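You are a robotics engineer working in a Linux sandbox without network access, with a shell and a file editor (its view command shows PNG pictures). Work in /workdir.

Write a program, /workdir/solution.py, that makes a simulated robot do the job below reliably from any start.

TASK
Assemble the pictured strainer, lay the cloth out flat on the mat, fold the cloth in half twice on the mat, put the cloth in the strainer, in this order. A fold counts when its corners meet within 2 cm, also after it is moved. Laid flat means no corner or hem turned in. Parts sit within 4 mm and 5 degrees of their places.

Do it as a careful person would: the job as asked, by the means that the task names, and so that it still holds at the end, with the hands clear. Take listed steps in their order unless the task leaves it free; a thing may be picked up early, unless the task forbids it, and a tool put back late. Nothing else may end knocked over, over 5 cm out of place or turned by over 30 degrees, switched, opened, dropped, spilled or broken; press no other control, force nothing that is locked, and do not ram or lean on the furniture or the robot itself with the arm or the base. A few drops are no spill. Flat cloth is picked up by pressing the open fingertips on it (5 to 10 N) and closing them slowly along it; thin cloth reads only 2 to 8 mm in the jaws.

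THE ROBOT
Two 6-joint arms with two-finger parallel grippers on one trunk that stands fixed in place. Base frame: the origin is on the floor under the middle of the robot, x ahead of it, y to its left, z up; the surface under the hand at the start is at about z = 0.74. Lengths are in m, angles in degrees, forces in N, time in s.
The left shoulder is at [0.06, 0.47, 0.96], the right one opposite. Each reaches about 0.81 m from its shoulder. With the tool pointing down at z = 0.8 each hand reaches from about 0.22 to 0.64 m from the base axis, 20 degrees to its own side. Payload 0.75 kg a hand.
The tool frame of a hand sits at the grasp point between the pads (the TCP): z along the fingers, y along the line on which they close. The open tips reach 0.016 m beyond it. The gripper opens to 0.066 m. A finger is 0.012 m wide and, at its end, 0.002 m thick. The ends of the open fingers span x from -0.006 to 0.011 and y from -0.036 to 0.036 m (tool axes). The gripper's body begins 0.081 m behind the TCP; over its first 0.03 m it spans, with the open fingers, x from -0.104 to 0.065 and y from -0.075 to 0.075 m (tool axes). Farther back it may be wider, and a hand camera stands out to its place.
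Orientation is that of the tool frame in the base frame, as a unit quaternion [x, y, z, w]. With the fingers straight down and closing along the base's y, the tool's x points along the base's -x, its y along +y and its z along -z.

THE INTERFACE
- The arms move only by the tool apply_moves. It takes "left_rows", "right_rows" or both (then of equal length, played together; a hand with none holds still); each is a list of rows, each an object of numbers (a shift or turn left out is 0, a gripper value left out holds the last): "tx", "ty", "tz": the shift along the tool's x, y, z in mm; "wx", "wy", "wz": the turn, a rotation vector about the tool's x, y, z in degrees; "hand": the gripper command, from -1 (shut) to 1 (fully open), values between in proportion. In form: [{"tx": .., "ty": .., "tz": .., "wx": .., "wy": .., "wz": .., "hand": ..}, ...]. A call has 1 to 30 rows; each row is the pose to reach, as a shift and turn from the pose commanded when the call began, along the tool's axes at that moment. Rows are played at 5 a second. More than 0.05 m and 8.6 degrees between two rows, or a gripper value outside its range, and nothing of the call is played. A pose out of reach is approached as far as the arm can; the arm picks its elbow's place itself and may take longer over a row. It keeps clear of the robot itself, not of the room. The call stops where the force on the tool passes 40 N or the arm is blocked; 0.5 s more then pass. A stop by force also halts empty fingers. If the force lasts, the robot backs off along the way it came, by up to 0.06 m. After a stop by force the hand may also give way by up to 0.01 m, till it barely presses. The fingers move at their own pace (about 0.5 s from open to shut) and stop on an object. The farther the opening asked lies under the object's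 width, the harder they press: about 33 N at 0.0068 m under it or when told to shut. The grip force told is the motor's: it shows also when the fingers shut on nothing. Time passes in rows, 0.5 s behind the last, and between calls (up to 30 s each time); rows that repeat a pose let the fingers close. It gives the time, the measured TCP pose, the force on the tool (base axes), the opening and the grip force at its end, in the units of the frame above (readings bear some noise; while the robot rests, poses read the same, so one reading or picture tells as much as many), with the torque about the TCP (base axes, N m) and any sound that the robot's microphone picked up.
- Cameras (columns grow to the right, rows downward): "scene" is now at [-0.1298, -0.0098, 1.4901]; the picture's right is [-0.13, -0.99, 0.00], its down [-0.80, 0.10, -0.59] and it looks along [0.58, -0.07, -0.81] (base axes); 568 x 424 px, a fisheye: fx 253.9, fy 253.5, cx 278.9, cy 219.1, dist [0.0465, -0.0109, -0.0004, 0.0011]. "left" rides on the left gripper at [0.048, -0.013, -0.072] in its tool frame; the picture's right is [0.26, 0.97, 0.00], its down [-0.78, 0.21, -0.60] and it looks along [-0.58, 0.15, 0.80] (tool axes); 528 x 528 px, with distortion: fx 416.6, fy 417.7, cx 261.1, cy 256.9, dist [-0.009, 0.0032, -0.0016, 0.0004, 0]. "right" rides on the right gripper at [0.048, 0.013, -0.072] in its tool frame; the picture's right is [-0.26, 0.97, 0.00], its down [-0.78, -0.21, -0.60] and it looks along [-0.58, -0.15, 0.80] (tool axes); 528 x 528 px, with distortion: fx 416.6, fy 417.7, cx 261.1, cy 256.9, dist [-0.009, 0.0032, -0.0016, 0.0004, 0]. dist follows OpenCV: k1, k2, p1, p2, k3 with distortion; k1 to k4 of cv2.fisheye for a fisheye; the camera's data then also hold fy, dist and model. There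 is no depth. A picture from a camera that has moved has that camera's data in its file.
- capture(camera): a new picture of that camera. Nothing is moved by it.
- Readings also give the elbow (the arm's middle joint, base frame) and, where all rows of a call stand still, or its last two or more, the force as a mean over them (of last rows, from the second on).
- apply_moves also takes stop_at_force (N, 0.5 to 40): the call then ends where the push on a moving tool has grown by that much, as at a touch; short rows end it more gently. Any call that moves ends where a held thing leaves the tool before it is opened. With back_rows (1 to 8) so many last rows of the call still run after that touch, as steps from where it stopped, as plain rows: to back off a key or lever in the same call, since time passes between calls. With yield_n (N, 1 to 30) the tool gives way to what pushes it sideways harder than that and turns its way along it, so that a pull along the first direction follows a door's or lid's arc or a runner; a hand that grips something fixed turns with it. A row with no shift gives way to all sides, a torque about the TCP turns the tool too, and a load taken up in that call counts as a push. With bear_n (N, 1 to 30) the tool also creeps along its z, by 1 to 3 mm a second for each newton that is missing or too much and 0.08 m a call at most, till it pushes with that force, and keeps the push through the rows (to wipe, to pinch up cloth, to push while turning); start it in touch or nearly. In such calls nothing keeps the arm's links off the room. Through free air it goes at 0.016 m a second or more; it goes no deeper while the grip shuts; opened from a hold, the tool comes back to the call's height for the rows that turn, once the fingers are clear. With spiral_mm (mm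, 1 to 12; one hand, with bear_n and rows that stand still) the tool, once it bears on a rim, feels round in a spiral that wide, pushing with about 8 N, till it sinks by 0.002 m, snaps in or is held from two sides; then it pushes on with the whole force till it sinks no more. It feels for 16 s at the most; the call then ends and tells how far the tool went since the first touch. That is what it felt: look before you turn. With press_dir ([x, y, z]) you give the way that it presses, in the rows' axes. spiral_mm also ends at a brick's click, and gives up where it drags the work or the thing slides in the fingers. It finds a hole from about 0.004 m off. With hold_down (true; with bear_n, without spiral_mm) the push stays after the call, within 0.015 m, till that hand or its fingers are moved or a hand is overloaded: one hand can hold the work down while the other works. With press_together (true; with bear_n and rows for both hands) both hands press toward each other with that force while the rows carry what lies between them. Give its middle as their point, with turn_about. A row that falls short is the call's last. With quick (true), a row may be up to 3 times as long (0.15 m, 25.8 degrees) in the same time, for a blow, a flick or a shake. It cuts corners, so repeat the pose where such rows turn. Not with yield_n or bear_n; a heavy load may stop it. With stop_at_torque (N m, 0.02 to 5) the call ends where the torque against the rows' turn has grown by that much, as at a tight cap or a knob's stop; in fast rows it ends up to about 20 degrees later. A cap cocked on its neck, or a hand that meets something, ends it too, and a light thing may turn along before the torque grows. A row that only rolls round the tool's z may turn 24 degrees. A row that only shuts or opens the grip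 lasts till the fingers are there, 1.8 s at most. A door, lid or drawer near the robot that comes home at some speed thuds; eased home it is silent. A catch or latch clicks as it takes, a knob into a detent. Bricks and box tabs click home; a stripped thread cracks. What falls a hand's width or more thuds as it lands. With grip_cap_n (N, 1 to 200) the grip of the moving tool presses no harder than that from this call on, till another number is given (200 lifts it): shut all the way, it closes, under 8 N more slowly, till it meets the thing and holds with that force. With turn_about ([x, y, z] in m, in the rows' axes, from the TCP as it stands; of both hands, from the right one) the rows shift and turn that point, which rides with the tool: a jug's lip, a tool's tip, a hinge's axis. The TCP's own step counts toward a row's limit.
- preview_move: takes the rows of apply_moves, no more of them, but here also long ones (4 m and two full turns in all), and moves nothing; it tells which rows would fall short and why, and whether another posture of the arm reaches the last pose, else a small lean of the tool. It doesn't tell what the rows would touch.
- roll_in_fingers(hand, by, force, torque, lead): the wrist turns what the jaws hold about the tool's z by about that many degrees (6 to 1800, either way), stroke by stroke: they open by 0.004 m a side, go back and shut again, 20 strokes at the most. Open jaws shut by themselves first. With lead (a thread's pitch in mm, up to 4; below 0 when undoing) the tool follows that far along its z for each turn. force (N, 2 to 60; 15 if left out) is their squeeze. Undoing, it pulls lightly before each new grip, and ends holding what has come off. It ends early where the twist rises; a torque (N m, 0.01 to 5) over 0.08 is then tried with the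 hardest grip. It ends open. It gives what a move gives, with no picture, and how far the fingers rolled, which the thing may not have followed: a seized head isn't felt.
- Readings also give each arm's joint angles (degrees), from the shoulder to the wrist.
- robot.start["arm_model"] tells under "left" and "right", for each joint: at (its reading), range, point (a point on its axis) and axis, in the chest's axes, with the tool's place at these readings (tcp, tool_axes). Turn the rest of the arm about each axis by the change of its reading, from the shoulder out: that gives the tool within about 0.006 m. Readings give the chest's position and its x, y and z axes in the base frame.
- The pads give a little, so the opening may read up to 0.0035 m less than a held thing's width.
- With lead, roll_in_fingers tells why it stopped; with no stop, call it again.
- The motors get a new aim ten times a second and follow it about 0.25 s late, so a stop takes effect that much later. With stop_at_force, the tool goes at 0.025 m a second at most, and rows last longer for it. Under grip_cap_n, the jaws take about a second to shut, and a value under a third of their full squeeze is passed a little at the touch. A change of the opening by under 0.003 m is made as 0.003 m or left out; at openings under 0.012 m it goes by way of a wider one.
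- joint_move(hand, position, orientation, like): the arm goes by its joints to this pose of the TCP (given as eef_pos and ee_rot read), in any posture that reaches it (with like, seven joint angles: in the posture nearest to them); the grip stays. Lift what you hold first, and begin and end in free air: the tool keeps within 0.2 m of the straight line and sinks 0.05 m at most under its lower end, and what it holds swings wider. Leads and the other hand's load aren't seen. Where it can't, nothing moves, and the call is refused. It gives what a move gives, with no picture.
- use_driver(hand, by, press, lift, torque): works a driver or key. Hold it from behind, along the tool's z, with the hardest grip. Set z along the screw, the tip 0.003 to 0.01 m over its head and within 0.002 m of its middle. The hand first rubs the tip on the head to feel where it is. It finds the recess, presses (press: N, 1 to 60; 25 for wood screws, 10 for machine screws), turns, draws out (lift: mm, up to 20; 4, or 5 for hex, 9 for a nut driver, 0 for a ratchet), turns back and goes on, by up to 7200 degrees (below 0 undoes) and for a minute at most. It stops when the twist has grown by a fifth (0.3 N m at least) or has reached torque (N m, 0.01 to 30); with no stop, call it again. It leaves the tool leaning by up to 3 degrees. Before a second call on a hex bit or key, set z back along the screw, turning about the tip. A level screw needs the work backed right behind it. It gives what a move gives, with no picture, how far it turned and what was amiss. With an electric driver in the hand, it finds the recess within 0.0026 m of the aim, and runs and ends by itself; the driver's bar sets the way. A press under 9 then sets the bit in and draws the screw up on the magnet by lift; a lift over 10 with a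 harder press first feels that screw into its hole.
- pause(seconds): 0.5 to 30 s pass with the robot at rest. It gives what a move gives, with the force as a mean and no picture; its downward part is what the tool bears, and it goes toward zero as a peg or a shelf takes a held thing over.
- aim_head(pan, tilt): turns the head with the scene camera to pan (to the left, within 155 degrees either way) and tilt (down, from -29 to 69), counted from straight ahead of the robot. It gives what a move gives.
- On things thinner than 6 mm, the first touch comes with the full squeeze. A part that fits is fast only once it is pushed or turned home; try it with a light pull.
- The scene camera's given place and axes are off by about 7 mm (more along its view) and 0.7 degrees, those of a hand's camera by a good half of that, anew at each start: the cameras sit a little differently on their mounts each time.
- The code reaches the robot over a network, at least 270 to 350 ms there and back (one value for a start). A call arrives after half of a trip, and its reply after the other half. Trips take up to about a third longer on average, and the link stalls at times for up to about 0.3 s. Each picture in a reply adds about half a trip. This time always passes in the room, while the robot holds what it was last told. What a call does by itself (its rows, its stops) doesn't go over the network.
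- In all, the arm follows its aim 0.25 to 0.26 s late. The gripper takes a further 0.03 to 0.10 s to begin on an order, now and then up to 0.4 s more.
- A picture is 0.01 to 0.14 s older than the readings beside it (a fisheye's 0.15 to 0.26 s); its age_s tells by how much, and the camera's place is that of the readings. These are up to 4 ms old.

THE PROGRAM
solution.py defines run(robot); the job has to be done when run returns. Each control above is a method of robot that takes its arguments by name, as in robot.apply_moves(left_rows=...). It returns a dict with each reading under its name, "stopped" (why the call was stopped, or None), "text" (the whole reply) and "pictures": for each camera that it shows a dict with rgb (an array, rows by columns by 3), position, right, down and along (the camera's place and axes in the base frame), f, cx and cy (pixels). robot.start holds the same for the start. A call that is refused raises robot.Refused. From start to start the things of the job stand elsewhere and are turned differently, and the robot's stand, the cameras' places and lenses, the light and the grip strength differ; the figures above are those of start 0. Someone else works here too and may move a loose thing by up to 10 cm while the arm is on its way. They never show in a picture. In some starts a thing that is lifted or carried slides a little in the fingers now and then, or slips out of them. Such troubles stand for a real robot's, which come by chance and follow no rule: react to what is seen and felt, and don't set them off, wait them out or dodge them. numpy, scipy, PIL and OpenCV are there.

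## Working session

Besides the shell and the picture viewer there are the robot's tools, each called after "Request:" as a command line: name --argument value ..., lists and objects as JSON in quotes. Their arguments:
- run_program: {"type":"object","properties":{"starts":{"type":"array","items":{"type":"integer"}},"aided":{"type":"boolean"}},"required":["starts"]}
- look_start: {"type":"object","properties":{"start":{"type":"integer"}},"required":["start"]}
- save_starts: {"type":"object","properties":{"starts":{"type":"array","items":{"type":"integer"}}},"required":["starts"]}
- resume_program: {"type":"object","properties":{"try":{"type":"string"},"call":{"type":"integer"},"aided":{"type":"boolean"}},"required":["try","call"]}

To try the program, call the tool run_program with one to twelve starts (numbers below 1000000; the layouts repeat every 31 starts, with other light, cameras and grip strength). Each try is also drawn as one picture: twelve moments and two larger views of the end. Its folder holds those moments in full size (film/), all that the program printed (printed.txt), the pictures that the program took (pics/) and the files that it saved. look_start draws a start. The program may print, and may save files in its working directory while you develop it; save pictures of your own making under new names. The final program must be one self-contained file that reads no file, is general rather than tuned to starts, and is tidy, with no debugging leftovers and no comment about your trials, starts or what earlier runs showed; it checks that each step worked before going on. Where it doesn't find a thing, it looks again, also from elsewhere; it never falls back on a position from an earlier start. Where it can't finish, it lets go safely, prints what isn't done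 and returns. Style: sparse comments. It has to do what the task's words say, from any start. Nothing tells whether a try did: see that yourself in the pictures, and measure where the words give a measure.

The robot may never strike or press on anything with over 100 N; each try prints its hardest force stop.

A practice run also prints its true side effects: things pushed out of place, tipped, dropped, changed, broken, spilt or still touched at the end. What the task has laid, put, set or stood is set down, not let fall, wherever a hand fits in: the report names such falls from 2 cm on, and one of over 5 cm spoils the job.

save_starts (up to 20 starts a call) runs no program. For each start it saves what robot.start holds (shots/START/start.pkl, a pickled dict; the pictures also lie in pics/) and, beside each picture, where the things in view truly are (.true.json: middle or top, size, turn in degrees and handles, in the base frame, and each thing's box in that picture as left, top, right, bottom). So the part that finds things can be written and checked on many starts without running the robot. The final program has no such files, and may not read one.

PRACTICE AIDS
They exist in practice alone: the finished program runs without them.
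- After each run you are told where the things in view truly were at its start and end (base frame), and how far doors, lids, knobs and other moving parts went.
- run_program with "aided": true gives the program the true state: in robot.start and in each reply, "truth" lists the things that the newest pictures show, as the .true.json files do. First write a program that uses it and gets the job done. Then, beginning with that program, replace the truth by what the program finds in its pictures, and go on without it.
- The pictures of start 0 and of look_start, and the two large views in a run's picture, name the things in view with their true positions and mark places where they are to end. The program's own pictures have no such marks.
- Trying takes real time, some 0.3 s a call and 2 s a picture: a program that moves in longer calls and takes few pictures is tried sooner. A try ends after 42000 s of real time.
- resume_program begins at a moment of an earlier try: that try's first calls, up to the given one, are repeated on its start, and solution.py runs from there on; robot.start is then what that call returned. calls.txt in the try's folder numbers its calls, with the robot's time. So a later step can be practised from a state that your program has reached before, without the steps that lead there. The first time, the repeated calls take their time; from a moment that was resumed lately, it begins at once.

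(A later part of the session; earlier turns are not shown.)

```bash
cd /workdir && cat src/70_cloth.py src/75_spread.py
```

```text
# ---------------------------------------------------------------- handling the cloth

PRESS = 6.0
EMPTY = 0.0007
FIRM = 0.0014
LEANS = np.array([np.zeros(3)] + [toward(way) * size for size in range(4, 62, 4) for way in range(0, 360, 30)])
# The open fingertips close along a heading and meet at the spot, while the hand slides that way by so much.
# Slack is how far the heading may be changed; another try is made so much farther along it.
Pinch = collections.namedtuple('Pinch', 'spot closing opening slide slack creep press gap', defaults=(0, 0, 0, PRESS, 0))
# Letting go: the hands' lean, how far they open, how far they then sweep on, and how far they rise while opening.
Release = collections.namedtuple('Release', 'lean opening sweep lift')
PLAIN, LOW, SWEEP = Release(0, 0.03, 0, 0), Release(0, 0.04, 0, -0.007), Release(30, 0.016, 0.028, 0.005)


def upright(T):
    """A tool's lean, as a rotation vector in degrees, and its orientation without it."""
    lean = unit(np.cross(T[:3, 2], UP)) * np.degrees(np.arccos(min(1, -T[2, 2])))
    return lean, turn(-np.radians(lean)) @ T[:3, :3]


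def pairings(options):
    """Choices of one (cost, poses...) for each arm in which the arms keep apart: their costs and first poses, cheapest first."""
    for choice in sorted(itertools.product(*options.values()), key=lambda c: sum(option[0] for option in c)):
        poses = {arm: option[1] for arm, option in zip(options, choice)}
        if len(choice) == 1 or (all(hand_gap(A, B) > 0.011 for A, B in zip(choice[0][1:], choice[1][1:]))
                                and arm_gap({arm: arm.reach(T, margin=-3) for arm, T in poses.items()}) > 0.008):
            yield sum(option[0] for option in choice), poses


def together(options):
    return next(pairings(options), (np.inf, None))


def part(routes, first, end=None):
    return {arm: route[first:end] for arm, route in routes.items()}


def stage(routes, index):
    return {arm: route[index] for arm, route in routes.items()}


def standing(point, R, opening):
    """The pose in which the lowest edge of the fingertips is as high as the point below their middle."""
    return pose(point + UP * (0.006 * abs(R[2, 0]) + opening / 2 * abs(R[2, 1])) - R[:, 2] * TIP, R)


class Handling:
    """Looking at, pinching, carrying and releasing cloth with one hand or both."""

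    def __init__(self, rig, mat, sieve):
        self.rig, self.mat = rig, mat
        self.middle = mat[:3, 3]
        self.note_strainer(sieve)

    def note_strainer(self, sieve):
        dish = sieve @ inverse(SIEVE_SEAT)
        self.sieve = sieve
        self.obstacles = [(DISH, dish), (SIEVE, sieve)] + [(RAIL, dish @ seat) for seat in RAIL_SEATS]

    def ground(self, p):
        if square_distance(self.sieve, p) < 0.101:
            return self.sieve[2, 3] + MESH_HEIGHT
        return MAT_TOP if square_distance(self.mat, p) < MAT_HALF else TABLE

    def crowding(self, T):
        """A cost for a hand close to the strainer, the table or what stands behind the mat; infinite if too close."""
        body = apply(T, HAND.points)
        low = body[body[:, 2] < 0.85]
        room = body[body[:, 0] > 0.22, 2].min(initial=1) - MAT_TOP + 0.005
        if len(low):
            room = min([room] + [shape.distance(S, low) for shape, S in self.obstacles])
        behind = body[body[:, 1] < self.middle[1] + 0.3] - self.middle
        beyond = (behind[:, 0] - MAT_HALF - 0.15 * behind[:, 2]).max(initial=0)
        return np.inf if room < 0.003 else 100 * (max(0, 0.012 - room) + beyond)

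    # ------------------------------------------------------------ looking

    def viewpoints(self, arm, centre, radius, yaws):
        """Costs and poses from which the hand camera sees a circle on the table, steeply and whole."""
        marks = centre + np.array([toward(way) * radius * size for way in range(0, 360, 30) for size in (0.6, 1)])
        found = []
        for yaw, lean, row in itertools.product(yaws, range(-18, 31, 6), (-0.2, -0.1, 0)):
            T = arm.viewpoint(centre, tool_down(yaw, lean), 0.12 + 1.7 * radius, row)
            if T[2, 3] > SAFE_HEIGHT + 0.05 and arm.reach(T, margin=4) is not None:
                own = apply(inverse(T @ arm.mount), marks)
                seen = View.sample(~arm.fingers, own[:, :2] / own[:, 2:] * arm.lens[0] + arm.lens[1])
                found.append((lean / 20 + 10 * (1 - seen.mean()) + self.crowding(T), T))
        return sorted(found, key=lambda option: option[0])[:20]

    def look(self, centre, radius=0.19):
        """Two pictures of the cloth's place: one from each free hand, or both from the hand that gets there."""
        centre = at(centre, self.ground(centre))
        options = {arm: self.viewpoints(arm, centre, radius, arm.bearing(centre) * np.array([1, 0.6, 0.2]))
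                   for arm in self.rig.arms if arm not in self.rig.holding}
        options = {arm: found for arm, found in options.items() if found}
        if len(options) == 2 and abs(centre[1]) < 0.2 and together(options)[1]:
            self.rig.go(together(options)[1])
            return Sight([self.rig.look(arm) for arm in options], centre)
        views = []
        for arm in sorted(options, key=lambda arm: options[arm][0][0] - arm.side * centre[1] * 10)[:1]:
            turned = [] if self.rig.holding else -arm.side * np.array([55, 43])
            for found in (options[arm], self.viewpoints(arm, centre, radius, turned)):
                for _, T in found[:1]:
                    self.rig.go({arm: T})
                    views.append(self.rig.look(arm))
        if not views:
            raise Failed('no hand camera gets to see the cloth')
        return Sight(views, centre)

    def find(self, guess=None, radius=0.19):
        """A sight of the whole cloth."""
        def places():
            if guess is not None:
                yield guess
            self.rig.park()
            yield from cloth_places(self.rig.look())
            yield from (self.middle + [dx, dy, 0] for dx, dy in ((0.08, 0.33), (0, 0), (-0.05, -0.325), (0, 0.55)))

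        for place in places():
            with contextlib.suppress(Failed):
                sight = self.look(place, radius)
                if sight.found and not sight.whole:
                    sight = self.look(sight.middle, 0.22)
                if sight.found:
                    return sight
        raise Failed('the cloth was not found')

    # ------------------------------------------------------------ planning

    def grips(self, arm, pinch, flip):
        """Costs and tool poses for the pinch, with the hand camera on one side of the closing line."""
        found, others = [], [other.tool(other.goal) for other in self.rig.holding]
        for swerve, lean in itertools.product(np.arange(-pinch.slack, pinch.slack + 1, 15), range(-44, 45, 4)):
            closing = pinch.closing + swerve
            end = standing(at(pinch.spot, self.ground(pinch.spot)), tool_down(closing + flip, lean), pinch.opening)
            T = shifted(end, -toward(pinch.closing) * pinch.slide)
            if all(arm.reach(S, margin=2) is not None for S in (T, backed(T, 0.05), end)) and all(hand_gap(T, S) > 0.015 for S in others):
                cost = abs(swerve) / 15 + abs(lean) / 20 + abs(wrap(closing + flip - arm.bearing(pinch.spot))) / 120 + self.crowding(T)
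                found += [(cost, T, end)] * bool(cost < np.inf and self.crowding(end) < np.inf)
        return found

    def holds(self, arm, point, before, swing, lean):
        """Costs and poses with the fingertips at point that follow the pose before, turned by swing and leaned as wanted."""
        leaned, R = upright(before)
        roll = arm.reach(before, margin=-3)[5]
        twists = (0, 9, -9) if abs(roll) > 2.6 else (0,)
        costs = norm(LEANS - lean) / 10 + (norm(LEANS - leaned) / 12) ** 2
        for i, twist in itertools.product(np.argsort(costs), twists):
            S = turn(np.radians(LEANS[i])) @ spin(swing + twist) @ R
            T = pose(point - S[:, 2] * TIP, S)
            joints = arm.reach(T, margin=2)
            if joints is not None and abs(joints[5] - roll) < 2.8 and self.crowding(T) < 2:
                yield costs[i] + abs(twist) / 10, T, nudged(before, difference(T, before) / 2)

    def plan(self, poses, routes, turns=None, lean=0):
        """Cost and routes of poses that take the fingertips through the points, turning them about the vertical by so many degrees."""
        begin = {arm: arm.reach(T, margin=-3) for arm, T in poses.items()}
        if any(q is None for q in begin.values()):
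            return np.inf, None
        total, legs = 0, []
        for i in range(len(next(iter(routes.values())))):
            for count in (1, 20, 90):
                cost, leg = together({arm: list(itertools.islice(self.holds(
                    arm, np.array(routes[arm][i], float), T, np.diff(turns[arm], prepend=0)[i] if turns else 0, lean), count))
                    for arm, T in poses.items()})
                if leg:
                    break
            else:
                dbg('no leg', i, [routes[arm][i] for arm in routes]) if os.environ.get('LEGS') else None  # DBG
                return np.inf, None
            total, poses, legs = total + cost, leg, legs + [leg]
        planned = {arm: [leg[arm] for leg in legs] for arm in poses}
        try:
            self.rig.lines(planned, 0.03, begin)
        except Failed:
            return np.inf, None
        return total / len(legs), planned

    def choose(self, pinches, routes=None, turns=None):
        """The cost and the poses of the best way to make the pinches and then follow the routes."""
        options = {(arm, flip): self.grips(arm, pinch, flip) for arm, pinch in pinches.items() for flip in (90, -90)}
        best = np.inf, None
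        for flips in itertools.product((90, -90), repeat=len(pinches)):
            for cost, poses in itertools.islice(pairings({arm: options[arm, flip] for arm, flip in zip(pinches, flips)}), 0, 12, 4):
                if cost < best[0] and self.way_up(poses):
                    cost += self.plan(poses, routes, turns)[0] if routes else 0
                    best = min(best, (cost, poses), key=lambda b: b[0])
                    if cost < np.inf:
                        break
        return best

    # ------------------------------------------------------------ touching

    def way_up(self, poses, sweep=np.zeros(3)):
        """Routes that take the hands from these poses, after a level sweep, up to a safe height."""
        routes = {}
        for arm, T in poses.items():
            p, back = tips(T) + sweep, at(-T[:3, 2], 0)
            routes[arm] = [p, p + back * 0.02 + UP * 0.035, at(p + back * 0.06, max(SAFE_HEIGHT, p[2] + 0.06))][0 if sweep.any() else 1:]
        return self.plan(poses, routes)[1]

    def come_down(self, poses, ends, openings):
        """Bring the hands from above, the way they would leave the poses, to the ends; a hand that has no part makes room."""
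        rig, above = self.rig, self.way_up(poses)
        if not above:
            raise Failed('the hands do not get down to the cloth')
        if len(poses) + len(rig.holding) == 1:
            rig.park(rig.other(*poses))
        rig.go(stage(above, -1), openings)
        return rig.follow({arm: [above[arm][0], T] for arm, T in ends.items()}, 0.025)

    def pinch(self, pinches, poses, least=FIRM, tries=3, most=FULL_OPEN):
        """Come down on the cloth and pinch it; a hand that gets too little tries again, wider. True if every hand holds some.

        A hand that reads more than most has caught several layers: it tries again, narrower.
        """
        rig, arms = self.rig, list(poses)
        self.come_down(poses, {arm: backed(T, 0.016) for arm, T in poses.items()}, {arm: pinches[arm].opening for arm in arms})
        rig.holding += arms
        for left in reversed(range(tries)):
            if rig.stopped or not self.gather(pinches, poses):
                return False
            if max(arm.width for arm in arms) > most:
                wider, most = -0.012, FULL_OPEN
            else:
                wider, arms = 0.012, [arm for arm in arms if arm.width < least]
            if not arms or not left:
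                break
            pinches = {arm: pinches[arm]._replace(spot=pinches[arm].spot + toward(pinches[arm].closing) * pinches[arm].creep,
                                                  opening=min(pinches[arm].opening + wider, FULL_OPEN)) for arm in arms}
            poses = {arm: shifted(poses[arm], toward(pinches[arm].closing) * pinches[arm].creep) for arm in arms}
            rig.follow({arm: [shifted(arm.tool(arm.goal), UP * 0.004)] for arm in arms}, widths=dict.fromkeys(arms, 0.02))
            rig.follow({arm: [backed(T, 0.016)] for arm, T in poses.items()}, 0.008, widths={arm: pinches[arm].opening for arm in arms})
        return self.has_cloth()

    def smooth(self, strokes, height):
        """Stroke outward over a corner with each shut hand, at that height, press it down and draw it on by the stroke's slide."""
        poses = self.choose(strokes)[1]
        if not poses:
            raise Failed('the hands do not reach the cloth\'s corners')
        begin = {arm: shifted(T, UP * height - toward(strokes[arm].closing) * 0.03) for arm, T in poses.items()}
        done = (self.come_down(begin, begin, 0.0) and self.rig.follow({arm: [shifted(T, UP * height)] for arm, T in poses.items()}, 0.008)
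                and self.gather(strokes, poses))
        self.withdraw(list(poses))
        return done

    def creep(self, routes):
        """Follow the routes in short moves, taking out after each what the joints have lagged."""
        paths = self.rig.lines(routes, 0.0075)
        for i in range(len(next(iter(paths.values())))):
            if not self.rig.play(part(paths, i, i + 1), stop_at_force=25):
                return False
            dbg('creep', [(mm(difference(arm.tool(), arm.tool(arm.goal)))[:3].tolist(), dbg_lower_tip(arm)) for arm in paths])  # DBG
            for arm in paths:
                arm.bias = arm.bias + 0.7 * np.clip(arm.goal - arm.q, -0.02, 0.02)
        return True

    def drag(self, routes, opening):
        """Press the fingertips on the cloth at the first poses and draw it through the others, making up for the arms' lag."""
        rig, arms, begin = self.rig, list(routes), stage(routes, 0)
        done = self.come_down(begin, {arm: shifted(T, UP * 0.016) for arm, T in begin.items()}, opening)
        rig.settle(arms, 0.002, 1, 2)
        lead = dict.fromkeys(arms, np.zeros(3))
        for i in [*range(len(routes[arms[0]])), -1]:
            poses = stage(routes, i)
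            done = done and rig.follow({arm: [shifted(T, lead[arm])] for arm, T in poses.items()}, 0.008, forces=dict.fromkeys(arms, -4.5 * UP))
            lead = {arm: np.clip(lead[arm] + 0.5 * at(tips(T) - tips(arm.tool()), 0), -0.015, 0.015) for arm, T in poses.items()}
            dbg('drawn', i, [(mm(tips(arm.tool()) - tips(T)).tolist(), last_force(arm)) for arm, T in poses.items()]); dbg_layers('D', self)  # DBG
< truncated lines 271-383 >
...ight.outline - held).max()
    for corner in sight.corners:
        distance = norm(corner.place - held)
        if doubled:
            if 0.17 < distance < 0.29:
                yield corner.doubt, tip_pinch(corner, True)
        elif distance > max(farthest - 0.015, SIDE):
            for hem in sight.legs(corner):
                length = min(norm(hem - corner.place), 0.11)
                spot = corner.place + unit(hem - corner.place) * max(length - 0.02, 0.02)
                inward = sight.inward(spot, 0.015)
                yield (corner.doubt + abs(corner.angle - 90) / 30 + 3 - 30 * length,
                       Pinch(spot + inward * 0.011, heading(inward), 0.032, slack=30, creep=0.006))
        elif distance > 0.19:
            yield 2 * corner.doubt - 1, corner_pinch(corner, unit(held - corner.place), HEM_GRIPS[0])[0]


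def is_square(sight, area, side, stray):
    """Whether the footprint is a square of at least that area and side, from which the outline strays no farther."""
    if sight.area < area:
        return False
    _, sides, strays = sight.rectangle()
    dbg('square?', sight.area, np.round(sides * 1000), strays)  # DBG
    return sides.min() > side and strays < stray


class Spreading(Handling):
    def __init__(self, rig, mat, sieve):
        super().__init__(rig, mat, sieve)
        # The flat cloth's place: on the mat, and as far as it allows in both arms' reach.
        self.place = self.middle + [-0.012, np.clip(-0.4 * self.middle[1], -0.02, 0.01), 0]
        self.aloft = at([0.45, self.place[1] + 0.015], 1.01)
        # Pinched corners stay curled up. Once the cloth has been turned over, the near ones curl down, as the folds need them.
        self.turnings = 0

    def over_edge(self, end, length, low):
        """A landing that draws the hanging cloth up over the table's near edge, which unrolls its hem."""
        marks = (0.02, length + 0.04), (-0.08, length + 0.025), (-0.08, low), (0.01, low)
        return [at([self.middle[0] - MAT_HALF + x, end[1]], TABLE + z) for x, z in marks] + [end]

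    def lay(self, routes, way, style, keep=()):
        """Follow the routes, which go that way and down to the mat, and let go there."""
        if not self.carry(routes, step=0.018, lean=np.cross(-way, UP) * style.lean):
            return False
        self.release(style, way, keep)
        return True

    def line(self, middle, width):
        return {arm: middle + [0, arm.side * width / 2, 0] for arm in self.rig.arms}

    def through(self, points):
        return self.carry({arm: [p] for arm, p in points.items()})

    def stretch(self, width):
        """Part the hands over the mat till the cloth just holds them back; returns how far apart they are then, or None if it is lost."""
        rig, lags = self.rig, []
        for wanted in np.arange(min(width, 0.39) - 0.012, 0.4, 0.012):
            if not self.through(self.line(self.aloft, wanted)):
                return None
            width = tips(rig.left.tool())[1] - tips(rig.right.tool())[1]
            lags.append(wanted - width)
            if len(lags) > 2 and lags[-1] > min(np.min(lags[1:]), 0.003) + 0.0045:
                break
        dbg('stretched', width, dbg_widths(self)); dbg_cloth('taut', self)  # DBG
        return width - 0.002

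    def laying_path(self, width, gathered):
        length = min(SIDE - gathered, SIDE ** 2 / (width + 0.025))
        end = self.place + [length - SIDE / 2, max(0, self.middle[1] - 0.145 + width / 2 - self.place[1]), 0.008]
        return self.over_edge(end, length, length - 0.035)

    def lay_out(self, width, gathered, style, keep=()):
        """Lay the cloth that hangs between the hands down."""
        if width is None:
            return False
        first, *path = [self.line(p, width) for p in self.laying_path(width, gathered)]
        if not self.through(first):
            return False
        self.rig.rest(0.8)
        dbg_cloth('curtain', self); dbg(dbg_widths(self))  # DBG
        return self.lay({arm: [points[arm] for points in path] for arm in self.rig.arms}, AWAY, style, keep)

    # ------------------------------------------------------------ from a heap

    def take_corner(self, corners, top_layer):
        """Pinch the first corner in reach, with the left hand if it gets there. Returns the arm that holds it."""
        for arm, corner in itertools.product(self.rig.arms, corners):
            pinches = {arm: tip_pinch(corner, top_layer)}
            cost, poses = self.choose(pinches)
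            if cost < 8:
                dbg('CORNER', arm.name, corner.place, corner.doubt, 'off', dbg_off(self, corner.place), cost, top_layer)  # DBG
                return arm if self.pinch(pinches, poses, tries=2, most=ONE_LAYER if top_layer else FULL_OPEN) else None
        raise Failed('no corner of the cloth is in reach')

    def hang(self, arm, point, roll):
        """Lift the held cloth clear of the table and bring it to point, with the wrist at that angle."""
        T = arm.tool(arm.goal)
        here, inward = tips(T), unit(at(point - tips(T), 0))
        swing = arm.bearing(point) + roll - arm.bearing(here) - wrap(heading(-upright(T)[1][:, 0]) - arm.bearing(here))
        self.rig.park(self.rig.other(arm))
        route = [here + inward * 0.03 + UP * 0.11, at(here + inward * 0.11, 1.09), point]
        return self.carry({arm: route}, {arm: np.array([0, 0.6, 1]) * swing})

    def trail(self):
        """The left hand hangs the cloth over the mat and draws it down along it. Returns the sight of it."""
        rig, start = self.rig, np.array([0.42, min(self.middle[1], -0.01), 1.13])
        if self.hang(rig.left, start, -30):
            rig.rest(1)
            if self.carry({rig.left: [start + [0, 0.02, -0.04], at(start + [0, 0.36, 0], MAT_TOP + 0.02)]}, step=0.02):
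                return self.look(start + [-0.02, 0.1, 0], 0.17)

    def take_second(self, sight, doubled):
        """The right hand pinches the likeliest of the second pinches that it reaches."""
        rig = self.rig
        dbg_cloth('kite', self); dbg('area', sight.area)  # DBG
        for cost, pinch in sorted(second_pinches(sight, self.held_at()[rig.left], doubled), key=lambda option: option[0]):
            dbg('tip', cost, pinch.spot[:2], 'off', dbg_off(self, pinch.spot), norm(pinch.spot - self.held_at()[rig.left]))  # DBG
            poses = self.choose({rig.right: pinch})[1]
            if poses:
                return self.pinch({rig.right: pinch}, poses, tries=2 + doubled, most=ONE_LAYER if doubled else FULL_OPEN)
        return False

    def take_up(self):
        """Lift the cloth with both hands and stretch it in front of the robot; returns how far apart they are, or None."""
        points = self.held_at()
        apart = points[self.rig.left] - points[self.rig.right]
        width = min(norm(apart) - 0.01, 0.39)
        routes = {arm: [points[arm] + UP * 0.05, p] for arm, p in self.line(self.aloft, width - 0.012).items()}
        return self.stretch(width) if self.carry(routes, dict.fromkeys(routes, [0, wrap(90 - heading(apart))])) else None

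    def open_out(self, corners, top_layer):
        """Hang the cloth from a corner, take it with the other hand as well, and lay it out.

        While it comes down doubled, the left hand holds on and the right one changes to a corner next to the held one.
        """
        rig, arm = self.rig, self.take_corner(corners, top_layer)
        if arm is rig.right:
            return (self.hang(arm, np.array([0.36, self.middle[1] - 0.06, 1.1]), 0)
                    and self.carry({arm: [at([0.34, 0.13], MAT_TOP + 0.02)]}, step=0.02))
        sight = arm and self.trail()
        for doubled in (False, True, True):
            if not (sight and sight.found and self.take_second(sight, doubled) and self.lay_out(self.take_up(), 0.02, LOW, [rig.left])):
                return False
            sight = self.look(self.place - AWAY * 0.02, 0.17)
            if sight.area > 0.7:
                break
        self.release(LOW)
        return True

    # ------------------------------------------------------------ by two corners

    def pair_job(self, sight, a, b, grip):
        """The cost of lifting the cloth by the corners a (left hand) and b and laying it on the mat, and a function that does so."""
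        rig, along, straight = self.rig, unit(b.place - a.place), sight.off_hem(a, b) < 0.04
        (left, left_hem), (right, right_hem) = corner_pinch(a, along, grip, straight), corner_pinch(b, -along, grip, straight)
        pinches, middle, apart = {rig.left: left, rig.right: right}, (left.spot + right.spot) / 2, left.spot - right.spot
        swing, gathered = wrap(90 - heading(apart)), grip[1] + grip[2] / 2
        width = np.clip(norm(b.place - a.place), 0.262, 0.272) - 2 * grip[0] + 0.003
        inward = unit(sight.points.mean(0) - middle)
        near = (spin(swing) @ inward)[0] > 0
        path = self.laying_path(width, gathered)
        lifts = [middle + inward * 0.01 + UP * 0.04, at(middle + inward * 0.04, 0.87), at(middle * 0.6 + path[0] * 0.4, 0.96),
                 at(middle * 0.3 + path[0] * 0.7, 1.02)]
        shares = np.array([0, 0, 0.5] + [1] * (len(path) + 1))
        slack = max(min(norm(apart), width) - 0.017, 0.15)
        widths = [norm(apart) - 0.004] + [slack] * 3 + [width] * len(path)
        routes = {arm: [p + spin(swing * s) @ unit(apart) * arm.side * w / 2 for p, s, w in zip(lifts + path, shares, widths)] for arm in rig.arms}
        turns = {arm: (swing + wrap(heading(-apart) - heading(hem))) * shares for arm, hem in zip(rig.arms, (left_hem, -right_hem))}
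        cost, poses = self.choose(pinches, routes, turns)

        def job():
            self.turnings = self.turnings + 1 if near and sight.area > 0.6 else 0
            return (self.pinch(pinches, poses) and self.carry(part(routes, 0, 1)) and self.carry(part(routes, 1, 4), part(turns, 1, 4))
                    and self.lay_out(width if straight else self.stretch(slack + 0.01), gathered, PLAIN if near else LOW))

        dbg('hem', cost, [dbg_off(self, c.place) for c in (a, b)], [dbg_ids(self, c.place)[0] for c in (a, b)], straight, 'near' if near else 'far')  # DBG
        return cost + abs(swing) / 60 + 3 * (not near), job

    def lay_by_corners(self, sight, pairs, grip):
        best = np.inf, None
        for doubt, a, b in pairs:
            for left, right in ((a, b), (b, a)):
                if doubt + 1 < best[0] and left.place[1] > right.place[1] - 0.08:
                    cost, job = self.pair_job(sight, left, right, grip)
                    best = min(best, (doubt + cost / 3, job), key=lambda option: option[0])
        if best[1] is None:
            raise Failed('no two corners of the cloth are in reach')
        return best[1]()

    # ------------------------------------------------------------ truing

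    def square_up(self, sight, diagonal):
        """Press the corners of a diagonal down, and stretch it if it is the shorter one."""
        quad = sight.quad()
        lengths = norm(quad[:2] - quad[2:])
        near, far = sight.rectangle()[0][[diagonal, diagonal + 2]]
        short = (lengths[1 - diagonal] - lengths[diagonal]) / 2
        pull, outward = short + 0.007 if short > 0.003 else 0, unit(near - far)
        dbg('diagonal', diagonal, short, pull)  # DBG
        strokes = [Pinch(near + outward * (pull - 0.016), heading(outward), 0, pull, slack=90, press=4),
                   Pinch(far + outward * 0.016, heading(-outward), 0, slack=90, press=5)]
        return self.smooth(dict(zip(self.rig.arms, strokes[::-1] if diagonal else strokes)), 0.008)

    def draw_on_mat(self, sight):
        """Draw the flat cloth to its place by the two corners that lead."""
        quad = sight.quad()
        middle = quad.mean(0)
        leading = sorted(sorted(quad, key=lambda p: (middle - p) @ (self.place - middle))[:2], key=lambda p: -p[1])
        spots = {arm: p + unit(middle - p) * 0.05 for arm, p in zip(self.rig.arms, leading)}
        swing = -wrap(heading(quad[3] + quad[2] - quad[1] - quad[0]), 90)
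        return self.draw(spots, np.linspace(middle, self.place, 4), np.linspace(0, swing, 4))

    def on_mat(self, sight):
        dbg('on mat', square_distance(self.mat, sight.quad()).max() - MAT_HALF)  # DBG
        return square_distance(self.mat, sight.quad()).max() < MAT_HALF + 0.006

    def true_up(self, sight):
        """Bring a cloth that lies nearly flat onto the mat, press its corners down and make it square. Returns the new sight."""
        pressed = False
        for _ in range(5):
            quad = sight.quad()
            lengths = norm(quad[:2] - quad[2:])
            if not self.on_mat(sight) and self.attempt(self.draw_on_mat, sight):
                pass
            elif pressed and np.ptp(lengths) < 0.006:
                break
            else:
                for diagonal in np.argsort(-lengths)[int(pressed):]:
                    self.attempt(self.square_up, sight, diagonal)
                pressed = True
            sight = self.find(sight.middle)
            dbg_cloth('SQUARED', self)  # DBG
            if not is_square(sight, 0.97, 0.245, 0.022):
                break
        return sight

    def spread(self, sight, loose=None):
        """Lay the cloth flat on the mat, and return the sight of it. A folded cloth is first taken by the corner nearest to loose."""
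        pair_tries = fruitless = truings = 0
        self.turnings = 0
        for rounds in range(24):
            dbg_cloth('STATE', self); dbg('area', sight.area)  # DBG
            if (self.turnings >= P.get('passes', 1) or rounds > 15) and is_square(sight, 0.99, 0.25, 0.019):
                sight, ease, truings = self.true_up(sight), min(truings, 3) / 3, truings + 1
                if is_square(sight, 1.02 - 0.025 * ease, 0.262 - 0.006 * ease, 0.012 + 0.002 * ease) and self.on_mat(sight):
                    return sight
            pairs = [pair for pair in sight.pairs() if pair[0] < (9 if sight.area > 0.7 else 7)][:3]
            if loose is None and pairs and sight.area > 0.33 and abs(sight.middle[1]) < 0.25 and pair_tries < (8 if sight.area > 0.7 else 2):
                done = self.attempt(self.lay_by_corners, sight, pairs, HEM_GRIPS[pair_tries // 2 % 2])
                pair_tries += 1 if done else 2
            else:
                skip = fruitless % max(1, min(3, len(sight.corners)))
                corners = sight.corners[skip:] + sight.corners[:skip] if loose is None else sorted(sight.corners, key=lambda c: norm(c.place - loose))
                done = self.attempt(self.open_out, corners, loose is not None)
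                pair_tries, fruitless, loose, self.turnings = 0, fruitless + 1, None, 0
            sight = self.find(self.place if done else sight.middle)
            fruitless *= sight.area < 0.62
        raise Failed('the cloth could not be laid flat')
```

```bash
cd /workdir && cat src/20_arm.py && cat dry8.py
```

```text
# ---------------------------------------------------------------- arms

JOINTS = [0, 1, 3, 4, 5, 6]
FULL_OPEN = 0.066
TIP = 0.016
# The soft joints: spring rates, sag per N m of gravity torque and half the friction band.
STIFFNESS = np.array([43.0, 265.0, 227.0, 10.4, 37.0, 10.4])
SAG = np.radians([0.0, 0.19, 0.22, 1.6, 0.6, 0.0])
BAND = np.radians([0.22, 0.58, 0.35, 0.08, 0.05, 0.2])
# Spread of the unknown errors: the arm's base pose, the joints' zeros and the camera's mount.
ERROR_SPREAD = np.r_[[0.005] * 3, [0.01] * 3, [0.015] * 3, [0.05] * 3, [0.003] * 3, [0.005] * 3]
SAFE_HEIGHT = 0.87
TRUNK = [(0.171, 0.6, 0.85), (0.15, 0.19, 0.97)]
FOREARM_RADIUS = 0.03
HAND = Shape([[(-8, -22, -30), (8, 22, 0)], [(-18, -46, -81), (18, 46, -30)], [(-35, -76, -102), (35, 76, -76)],
              [(-122, -25, -150), (0, 25, -100)], [(30, -27, -100), (65, 27, -66)], [(-35, -35, -230), (35, 35, -100)]],
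             None, spacing=15)
HAND_CORNERS = np.array([corner for box in HAND.boxes for corner in itertools.product(*box.T)])


def tips(T):
    return apply(T, [0, 0, TIP])


def hand_gap(A, B):
    return min(HAND.distance(A, apply(B, HAND.points)), HAND.distance(B, apply(A, HAND.points)))


def arm_gap(joints):
    """The least distance between the two arms' hands and forearms at these joint angles."""
    hands = [arm.tool(q) for arm, q in joints.items()]
    forearms = [np.linspace(*arm.chain(q)[1][[2, 4]], 20) for arm, q in joints.items()]
    return min(hand_gap(*hands), *(HAND.distance(T, line) - FOREARM_RADIUS for T, line in zip(hands, forearms[::-1])))


class Arm:
    """Kinematics, calibration and command state of one arm. Joint angles are as the motors read them."""

    def __init__(self, name, start):
        model = start['arm_model'][name]
        chest = np.array(start['chest position'])
        self.name = name
        self.side = 1 if name == 'left' else -1
        self.home = np.radians(model['at'])[JOINTS]
        self.limits = np.radians(model['range'])[JOINTS]
        self.points = np.array(model['point'])[JOINTS] + chest
        self.axes = unit(np.array(model['axis'])[JOINTS])
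        self.tcp = pose(np.array(model['tcp']) + chest, orthonormal(np.array(model['tool_axes']).T))
        self.shoulder = self.points[1]
        camera = View(start['pictures'][name], 1)
        self.given_mount, self.lens = inverse(self.tcp) @ camera.given, (camera.f, camera.c)
        self.set_errors(np.zeros(18))
        self.q = self.goal = self.aim = self.home.copy()
        self.lost = True
        self.way = np.zeros(6)
        self.bias = np.zeros(6)
        self.width = start[name + '_width']
        self.balance = np.ones(3)
        self.fingers = None

    def set_errors(self, errors):
        self.base = nudged(pose(self.shoulder), errors[:6]) @ pose(-self.shoulder)
        self.zeros = errors[6:12]
        self.mount = nudged(self.given_mount, errors[12:])

    def chain(self, q):
        R, t = np.eye(3), np.zeros(3)
        points, axes = np.empty((6, 3)), np.empty((6, 3))
        for i in range(6):
            points[i], axes[i] = R @ self.points[i] + t, R @ self.axes[i]
            Q = turn(axes[i] * (q[i] - self.home[i]))
            R, t = Q @ R, Q @ (t - points[i]) + points[i]
        return pose(t, R) @ self.tcp, points, axes

    def jacobian(self, q):
        T, points, axes = self.chain(q)
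        return T, np.r_[np.cross(axes, T[:3, 3] - points).T, axes.T]

    def solve(self, target, q):
        """Joint angles that put the nominal chain at the target, or None."""
        for _ in range(30):
            T, J = self.jacobian(q)
            error = difference(target, T)
            if np.abs(error).max() < 2e-5:
                return q
            step = np.linalg.solve(J.T @ J + 1e-6 * np.eye(6), J.T @ error)
            q = q + step * min(1, 0.6 / np.abs(step).max())
        return None

    def tool(self, q=None):
        """Where the tool truly is."""
        return self.base @ self.chain((self.q if q is None else q) + self.zeros)[0]

    def reach(self, T, near=None, margin=3.0):
        """Joint angles for a true tool pose, elbow up and clear of the trunk, limits and singularities, or None."""
        target = inverse(self.base) @ T
        wrist = apply(target, [0, 0, -norm(self.points[4] - self.tcp[:3, 3])])
        if (np.abs(wrist) < [0.18, 0.25, 1.09]).all():
            return None
        wrist = wrist - self.shoulder
        if norm(wrist) > norm(self.points[2] - self.shoulder) + norm(self.points[4] - self.points[2]):
            return None
        if near is None:
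            q = np.radians([heading(wrist) * self.axes[0, 2], 20, 95, 0, 50, 0])
            seed, _, axes = self.chain(q)
            q[5] = difference(target, seed)[3:] @ axes[5]
        else:
            q = near + self.zeros
        q = self.solve(target, q)
        if q is None:
            return None
        q = wrap(q, 2 * np.pi) - self.zeros
        low = np.maximum(self.limits[:, 0], np.radians([-180, -180, 22, -130, 8, -180]))
        high = np.minimum(self.limits[:, 1], np.radians([180, 180, 165, 130, 180, 180]))
        if not np.all((q > low + np.radians(margin)) & (q < high - np.radians(margin))):
            return None
        hand = np.abs(apply(self.chain(q)[0], HAND_CORNERS))
        return None if any((hand < np.add(box, 0.001 * margin)).all(1).any() for box in TRUNK) else q

    def command(self, q, force):
        """The joint command that brings the arm to q against gravity and friction, and pushes with force."""
        T, points, axes = self.chain(q)
        masses = [((points[1] + points[2]) / 2, 0.8, 1), ((points[2] + points[4]) / 2, 0.7, 2),
                  (points[4] + 0.09 * T[:3, 2], 0.6, 5)]
        gravity = sum((np.cross(p - points, -9.8 * m * UP) * axes).sum(1) * (np.arange(6) <= last)
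                      for p, m, last in masses)
        torque = np.cross(axes, T[:3, 3] - points) @ force
        return q - SAG * gravity + BAND * self.way + self.bias + torque / STIFFNESS

    def read(self, reply):
        q = np.radians(reply[self.name + '_joint angles'])[JOINTS]
        T, J = self.jacobian(q)
        error = np.array(reply[self.name + '_eef_pos']) - T[:3, 3]
        self.q = q + J[:3].T @ np.linalg.solve(J[:3] @ J[:3].T + 0.01 * np.eye(3), error)
        self.width = reply[self.name + '_width']

    def bearing(self, p):
        return heading(np.asarray(p)[:2] - self.shoulder[:2])

    def drawn_in(self, T, distance):
        return shifted(T, -toward(self.bearing(T[:3, 3])) * distance)

    def leaned_out(self, R, p, degrees):
        return turn(np.cross(toward(self.bearing(p)), UP) * np.radians(degrees)) @ R

    def viewpoint(self, target, R, distance, pixel_row=-0.2):
        """The tool pose from which the hand camera sees the target, a little off the fingers' side of the picture."""
        ray = R @ self.mount[:3, :3] @ unit([0, pixel_row, 1])
        return pose(target - ray * distance - R @ self.mount[:3, 3], R)


class Rig:
    """The robot: both arms, in true poses, and the cameras."""

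    def __init__(self, robot):
        self.robot = robot
        self.left, self.right = self.arms = Arm('left', robot.start), Arm('right', robot.start)
        self.scene_error = np.zeros(6)
        self.scene_balance = np.ones(3)
        self.stopped = None
        self.holding = []

    def other(self, arm):
        return self.right if arm is self.left else self.left

    def take(self, reply):
        for arm in self.arms:
            arm.read(reply)
        self.stopped = reply['stopped'] or next((line for line in reply['text'].splitlines() if 'out of reach' in line), None)

    def look(self, arm=None):
        """A picture of the arm's hand camera, or of the scene camera."""
        name = arm.name if arm else 'scene'
        picture = self.robot.capture(camera=name)['pictures'][name]
        if arm is None:
            view = View(picture, self.scene_balance)
            view.T = nudged(view.given, self.scene_error)
        else:
            view = View(picture, arm.balance, arm.fingers)
            q = arm.solve(view.given @ inverse(arm.given_mount), arm.q)
            view.q = arm.q = arm.q if q is None else q
            view.T = arm.tool() @ arm.mount
        view.arm = arm
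        dbg_view(view)  # DBG
        return view

    def rise(self, arm, height, width=None):
        """Straight up, drawing in toward the shoulder if the arm would not reach."""
        T = arm.tool(arm.goal)
        for inward in np.arange(0, 0.2, 0.01):
            goal = arm.drawn_in(shifted(T, UP * height), inward)
            if arm.reach(goal, arm.goal) is not None:
                return self.move(arm, goal, step=0.025, width=width)

    def vantage(self, arm, target, yaw, lean, distance, pixel_row):
        """The reachable pose nearest to the wanted one from which the hand camera sees the target, or None."""
        for extra in (0, 4, 8, 12, 16, 20, 24, 28, 32, 36, 40, 45, 50, -8, -16, -24):
            R = arm.leaned_out(tool_down(yaw, lean), target, extra)
            T = arm.viewpoint(target, R, distance + 0.002 * max(extra, 0), pixel_row)
            if T[2, 3] > SAFE_HEIGHT and arm.reach(T, margin=4) is not None and self.way({arm: T}):
                return T

    def look_at(self, arm, target, yaw, lean, distance, pixel_row=-0.1):
        """A list with the picture from that vantage, if there is one."""
        T = self.vantage(arm, target, yaw, lean, distance, pixel_row)
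        if T is None:
            return []
        self.go({arm: T})
        return [self.look(arm)]

    def rest(self, seconds):
        self.take(self.robot.pause(seconds=seconds))

    def sync(self, arm, q):
        """Go to q by a joint move, after which the commanded pose is known."""
        arm.way, arm.bias = np.sign(q - arm.q), np.zeros(6)
        aim = arm.command(q, np.zeros(3))
        T = arm.chain(aim)[0]
        with contextlib.suppress(self.robot.Refused):
            self.take(self.robot.joint_move(hand=arm.name, position=T[:3, 3].tolist(),
                                            orientation=Rotation.from_matrix(T[:3, :3]).as_quat().tolist(),
                                            like=np.insert(np.degrees(aim), 2, 0.0).tolist()))
            arm.goal, arm.aim, arm.lost = q, aim, False

    def play(self, paths, widths=None, forces=None, **options):
        """Follow joint paths of equal length. Widths and forces may be given per arm, as one value or one per row."""
        count = len(next(iter(paths.values())))
        aims, grips = {}, {}
        for arm, path in paths.items():
            push = np.broadcast_to((forces or {}).get(arm, np.zeros(3)), (count, 3))
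            aims[arm] = [arm.aim]
            for before, q, force in zip([arm.goal] + list(path), path, push):
                arm.way = np.where(np.abs(q - before) > np.radians(0.03), np.sign(q - before), arm.way)
                aims[arm].append(arm.command(q, force))
            if (widths or {}).get(arm) is not None:
                grips[arm] = np.broadcast_to(widths[arm], count)
            arm.goal = path[-1]
        rows = []
        for i in range(count):
            steps = [difference(arm.chain(a[i + 1])[0], arm.chain(a[i])[0]) for arm, a in aims.items()]
            parts = int(max(max(norm(s[:3]) / 0.048, np.degrees(norm(s[3:])) / 8.3) for s in steps)) + 1
            rows += [(i, {arm: a[i] + (a[i + 1] - a[i]) * k / parts for arm, a in aims.items()})
                     for k in range(1, parts + 1)]
        for first in range(0, len(rows), 30):
            batch = rows[first:first + 30]
            call = {arm.name + '_rows': [self.row(arm, row[arm], grips[arm][i] if arm in grips else None)
                                         for i, row in batch] for arm in paths}
            self.take(self.robot.apply_moves(**call, **options))
            for arm in paths:
                arm.aim = batch[-1][1][arm]
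            dbg_play(self, paths, forces, first + 30 >= len(rows))  # DBG
            if self.stopped:
                for arm in paths:
                    arm.goal, arm.lost, arm.bias = arm.q, True, np.zeros(6)
                    arm.aim = arm.command(arm.q, np.zeros(3))
                return False
        return True

    @staticmethod
    def row(arm, aim, width):
        step = inverse(arm.chain(arm.aim)[0]) @ arm.chain(aim)[0]
        values = np.r_[step[:3, 3] * 1000, np.degrees(rotvec(step[:3, :3]))]
        row = dict(zip(('tx', 'ty', 'tz', 'wx', 'wy', 'wz'), values.tolist()))
        if width is not None:
            row['hand'] = float(np.clip(2 * width / FULL_OPEN - 1, -1, 1))
        return row

    @staticmethod
    def lines(routes, step, begin=None):
        """Joint paths along straight lines through each arm's poses, all arms passing them together."""
        paths = {arm: [begin[arm] if begin else arm.goal] for arm in routes}
        for leg in zip(*routes.values()):
            starts = [arm.tool(paths[arm][-1]) for arm in routes]
            moves = [difference(T, S) for T, S in zip(leg, starts)]
            count = int(max(max(norm(m[:3]) / step, np.degrees(norm(m[3:])) / 7) for m in moves)) + 1
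            for arm, S, m in zip(routes, starts, moves):
                for k in range(1, count + 1):
                    T = nudged(S, m * k / count)
                    detours = (D for d in np.arange(0, 0.08, 0.003) for D in (arm.drawn_in(T, d), shifted(T, [d / 2, 0, 0])))
                    q = next((q for q in (arm.reach(D, paths[arm][-1], margin=0) for D in detours) if q is not None), None)
                    if q is None or np.abs(q - paths[arm][-1]).max() > 1:
                        raise Failed(f'the {arm.name} arm does not reach its way')
                    paths[arm].append(q)
        return {arm: path[1:] for arm, path in paths.items()}

    def follow(self, routes, step=0.035, **options):
        for arm, route in routes.items():
            arm.bias = arm.bias * np.exp(-norm(route[-1][:3, 3] - arm.tool(arm.goal)[:3, 3]) / 0.1)
        return self.play(self.lines(routes, step), **options)

    def move(self, arm, *poses, step=0.035, width=None, force=np.zeros(3), **options):
        return self.follow({arm: poses}, step, widths={arm: width}, forces={arm: force}, **options)

    def travel(self, goals, widths=None):
        """Free moves by the joints, for hands that are above the things on the table."""
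        paths = {}
        for arm, T in goals.items():
            q = arm.reach(T, margin=0)
            if q is None:
                raise Failed(f'the {arm.name} arm does not reach its goal')
            if arm.lost:
                self.sync(arm, arm.q)
            paths[arm], arm.bias = q, np.zeros(6)
        count = 1
        for arm, q in paths.items():
            marks = [arm.tool(arm.goal + (q - arm.goal) * t) for t in np.linspace(0, 1, 9)]
            moves = np.array([difference(b, a) for a, b in zip(marks, marks[1:])])
            count = max(count, int(8 * max(norm(moves[:, :3]).max() / 0.044, np.degrees(norm(moves[:, 3:]).max()) / 7.8)) + 1)
        return self.play({arm: np.linspace(arm.goal, q, count + 1)[1:] for arm, q in paths.items()},
                         widths if isinstance(widths, dict) else dict.fromkeys(paths, widths))

    def way(self, goals):
        """Stages of free moves to the goals in which the arms keep apart, or None."""
        def apart(stages):
            joints = [{arm: arm.goal for arm in self.arms}]
            for stage in stages:
                joints.append(joints[-1] | {arm: arm.reach(T, margin=0) for arm, T in stage.items()})
            return all(q is not None for qs in joints for q in qs.values()) and all(
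                arm_gap({arm: a[arm] + (b[arm] - a[arm]) * t for arm in a}) > least
                for a, b in zip(joints, joints[1:]) for t in np.linspace(0.1, 1, 12))

        least = min(0.008, arm_gap({arm: arm.goal for arm in self.arms}))
        free = [arm for arm in self.arms if arm not in self.holding]
        back = {arm: shifted(arm.tool(arm.goal), [0, 0.09 * arm.side, 0.01]) for arm in free}
        short = {arm: shifted(T, [0, 0.09 * arm.side, 0.01]) for arm, T in goals.items()}
        parked = {arm: self.parked(arm) for arm in free}
        ways = [[goals], [short, goals], [back, goals], [back, short, goals], [parked, goals], [back, parked, goals],
                [parked, short, goals]]
        return next(filter(apart, ways), None)

    def go(self, goals, widths=FULL_OPEN):
        """Free moves at a safe height; a free arm makes room."""
        for _ in range(3):
            for arm in self.arms:
                if arm not in self.holding and tips(arm.tool())[2] < SAFE_HEIGHT - 0.025:
                    self.rise(arm, SAFE_HEIGHT - tips(arm.tool(arm.goal))[2])
            way = self.way(goals)
            dbg('NO WAY') if not way else None  # DBG
            if way and all(self.travel(stage, widths) for stage in way):
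                return
            for arm in set(self.arms) - set(self.holding):
                with contextlib.suppress(Failed):
                    self.move(arm, shifted(arm.tool(arm.goal), [0, 0.05 * arm.side, 0]))
        raise Failed('the hands are in each other\'s way')

    def settle(self, arms, tolerance=0.001, turn_tolerance=0.5, tries=4):
        """Correct what sag and friction have left between the arms and their goals."""
        for _ in range(tries):
            off = [arm for arm in arms if not self.arrived(arm, tolerance, turn_tolerance)]
            if not off:
                return True
            for arm in off:
                error = arm.goal - arm.q
                error[np.abs(error) < np.radians([0.05, 0.05, 0.05, 0.12, 0.08, 0.25])] = 0
                arm.way = np.where(error * arm.way > 0, arm.way, np.where(error == 0, arm.way, np.sign(error) * 0.9))
                arm.bias = arm.bias + 0.7 * np.clip(error, -0.04, 0.04)
            self.play({arm: [arm.goal] for arm in off})
        return all(self.arrived(arm, tolerance, turn_tolerance) for arm in arms)

    @staticmethod
    def arrived(arm, tolerance, turn_tolerance):
        error = difference(arm.tool(arm.goal), arm.tool())
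        return norm(error[:3]) < tolerance and np.degrees(norm(error[3:])) < turn_tolerance

    def grip(self, arms, width, force=np.zeros(3), **options):
        return self.play({arm: [arm.goal] for arm in arms}, {arm: width for arm in arms},
                         {arm: force for arm in arms}, **options)

    @staticmethod
    def parked(arm):
        return pose([0.34, 0.56 * arm.side, 0.98], tool_down(0))

    def park(self, *arms):
        away = [arm for arm in arms or self.arms if norm(difference(arm.tool(), self.parked(arm))) > 0.05 or arm.width < 0.06]
        if away:
            self.go({arm: self.parked(arm) for arm in away})

from dry3 import *
mys=[float(a) for a in sys.argv[1:] if a[-1].isdigit() and a[0] in '-0'] or (-0.05,0,0.05,0.1); names=[a for a in sys.argv[1:] if a[0].isalpha()]
for my in mys:
    w=setup(my); p=w.place; nxt=[None]; m.Sight=lambda *a,**k:nxt[0]
    def corner(k):
        def f():
            way=np.array([0,1.,0]); sd=np.cross(m.UP,way); tip=np.array([0.42,min(my,-.01)+k,0])
            kite=made([q[:2] for q in(tip,tip+(way+sd)*.08,tip+way*.3,tip+(way-sd)*.08)])
            tri=made([(p[0]+.05,p[1]+.17),(p[0]-.15,p[1]+0.0),(p[0]+.05,p[1]-.17)]); flat=made(rect(p,.135,.135,2)); seq=iter([kite,kite,tri,flat,flat])
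            m.Sight=lambda *a,**k:next(seq)
            w.look(np.array([0.6,my+0.33,0.74])); return w.open_out(made([(0.68,my+0.38),(0.58,my+0.39),(0.55,my+0.3),(0.57,my+0.25),(0.6,my+0.23),(0.66,my+0.27)]).corners,False)
        return f
    def hem(poly,k=0):
        s=made(poly); w.look(s.middle); return w.lay_by_corners(s,[q for q in s.pairs() if not k or (q[1].place+q[2].place)[0]*k>2*k*s.middle[0]+.1][:3],m.HEM_GRIPS[0])
    def sq(k):
        def f():
            q=np.array(rect(p,.135,.135,2)); q[2:,1]+=0.02*(1-2*k); w.look(p); return w.square_up(made(q),k)
        return f
    strip=p-m.AWAY*.03
    s0=made(rect(strip,.069,.137,1)); shift,swing=w.strip_errors(s0.quad()); c=strip+shift
    H=w.strip_heading
    s1=lambda d=(0,0,0),a=0:made(rect(c+d,.137,.069,H+a))
    pk=lambda c,a:made(rect(c,.069,.069,a)); c2=c+m.toward(H)*.068+m.toward(H+90)*.028; c3=w.packet_place
    def st(d,a):
        w.look(c3,.12); s=pk(c3+d,a); return w.lift_into_sieve(s,.003)
    def two(d=(0,0,0),a=0,least=.002):
        w.look(c,.17); after=s1(np.array(d)+m.toward(H+90)*(.03-d[1]+.002*a),a-2); m.Sight=lambda *a,**k:after; return w.fold_again(s1(d,a),least)
    steps=dict(corner=corner(0),tri=lambda:hem([(0.30,my+0.2),(0.30,my-0.12),(0.385,my-0.173),(0.53,my+0.057)]),far=lambda:hem(rect(p,.135,.135),1),near=lambda:hem(rect(p,.135,.135),-1),
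        sq0=sq(0),sq1=sq(1),
        **{f'onmat_{i}':(lambda d=d:(w.look(p),w.draw_on_mat(made(rect(p+d,.136,.136,4))))[1]) for i,d in enumerate([(-.04,0,0),(0,.04,0),(0,-.04,0),(.04,0,0)])},
        one=lambda:(w.look(p),w.fold_once(made(rect(p,.136,.136,2)),strip))[1],
        turn=lambda:(w.look(strip,.17),w.turn_strip(s0))[1],
        turn_2=lambda:(w.look(strip,.17),w.turn_strip(made(rect(strip+[.012,.01,0],.069,.137,-4))))[1],
        turn_3=lambda:(w.look(strip,.17),w.turn_strip(made(rect(strip-[.012,.01,0],.069,.137,5))))[1],
        turn_b=lambda:(w.look(c,.17),w.turn_strip(s1((.012,0,0),6)))[1],
        two=two,
        two_l=lambda:two((.01,.016,0),4.5),two_r=lambda:two((-.01,-.016,0),-4.5),two_f=lambda:two((.015,-.005,0),-4.5),two_n=lambda:two((-.015,0.005,0),4.5),
        two_back=lambda:two(least=.004),
        pat=lambda:(w.look(c2,.12),w.pat(pk(c2,H-3)))[1],
        slide=lambda:(w.look(c2,.12),w.slide([c2],c3-c2,93-H))[1],slide_b=lambda:(w.look(c3,.12),w.slide([c3+[0,.03,0]],np.array([0,-.03,0]),8))[1],
        stow=lambda:st([0,0,0],0),stow_l=lambda:st([0,.012,0],7),stow_r=lambda:st([0,-.012,0],-7),stow_f=lambda:st([.012,0,0],7),stow_n=lambda:st([-.012,0,0],-7),
        look=lambda:w.look(w.sieve[:3,3],.12) and True)
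    for name,f in steps.items():
        if names and name not in names and name.split('_')[0] not in names: continue
        m.Sight=lambda *a,**k:None; TAUT[0]=0.33; rows[0]=0; worst.clear(); t=time.time(); m.dbg('=====',my,name)
        try: r=f()
        except m.Failed as e: r='FAILED '+str(e); m.dbg(traceback.format_exc()); w.rig.holding=[]
        if w.rig.holding: w.put_down()
        print(my,name,r if isinstance(r,(bool,str)) else '-','rows',rows[0],'cpu %.1f'%(time.time()-t),{k:round(float(v),3) for k,v in worst.items()},flush=True)
```

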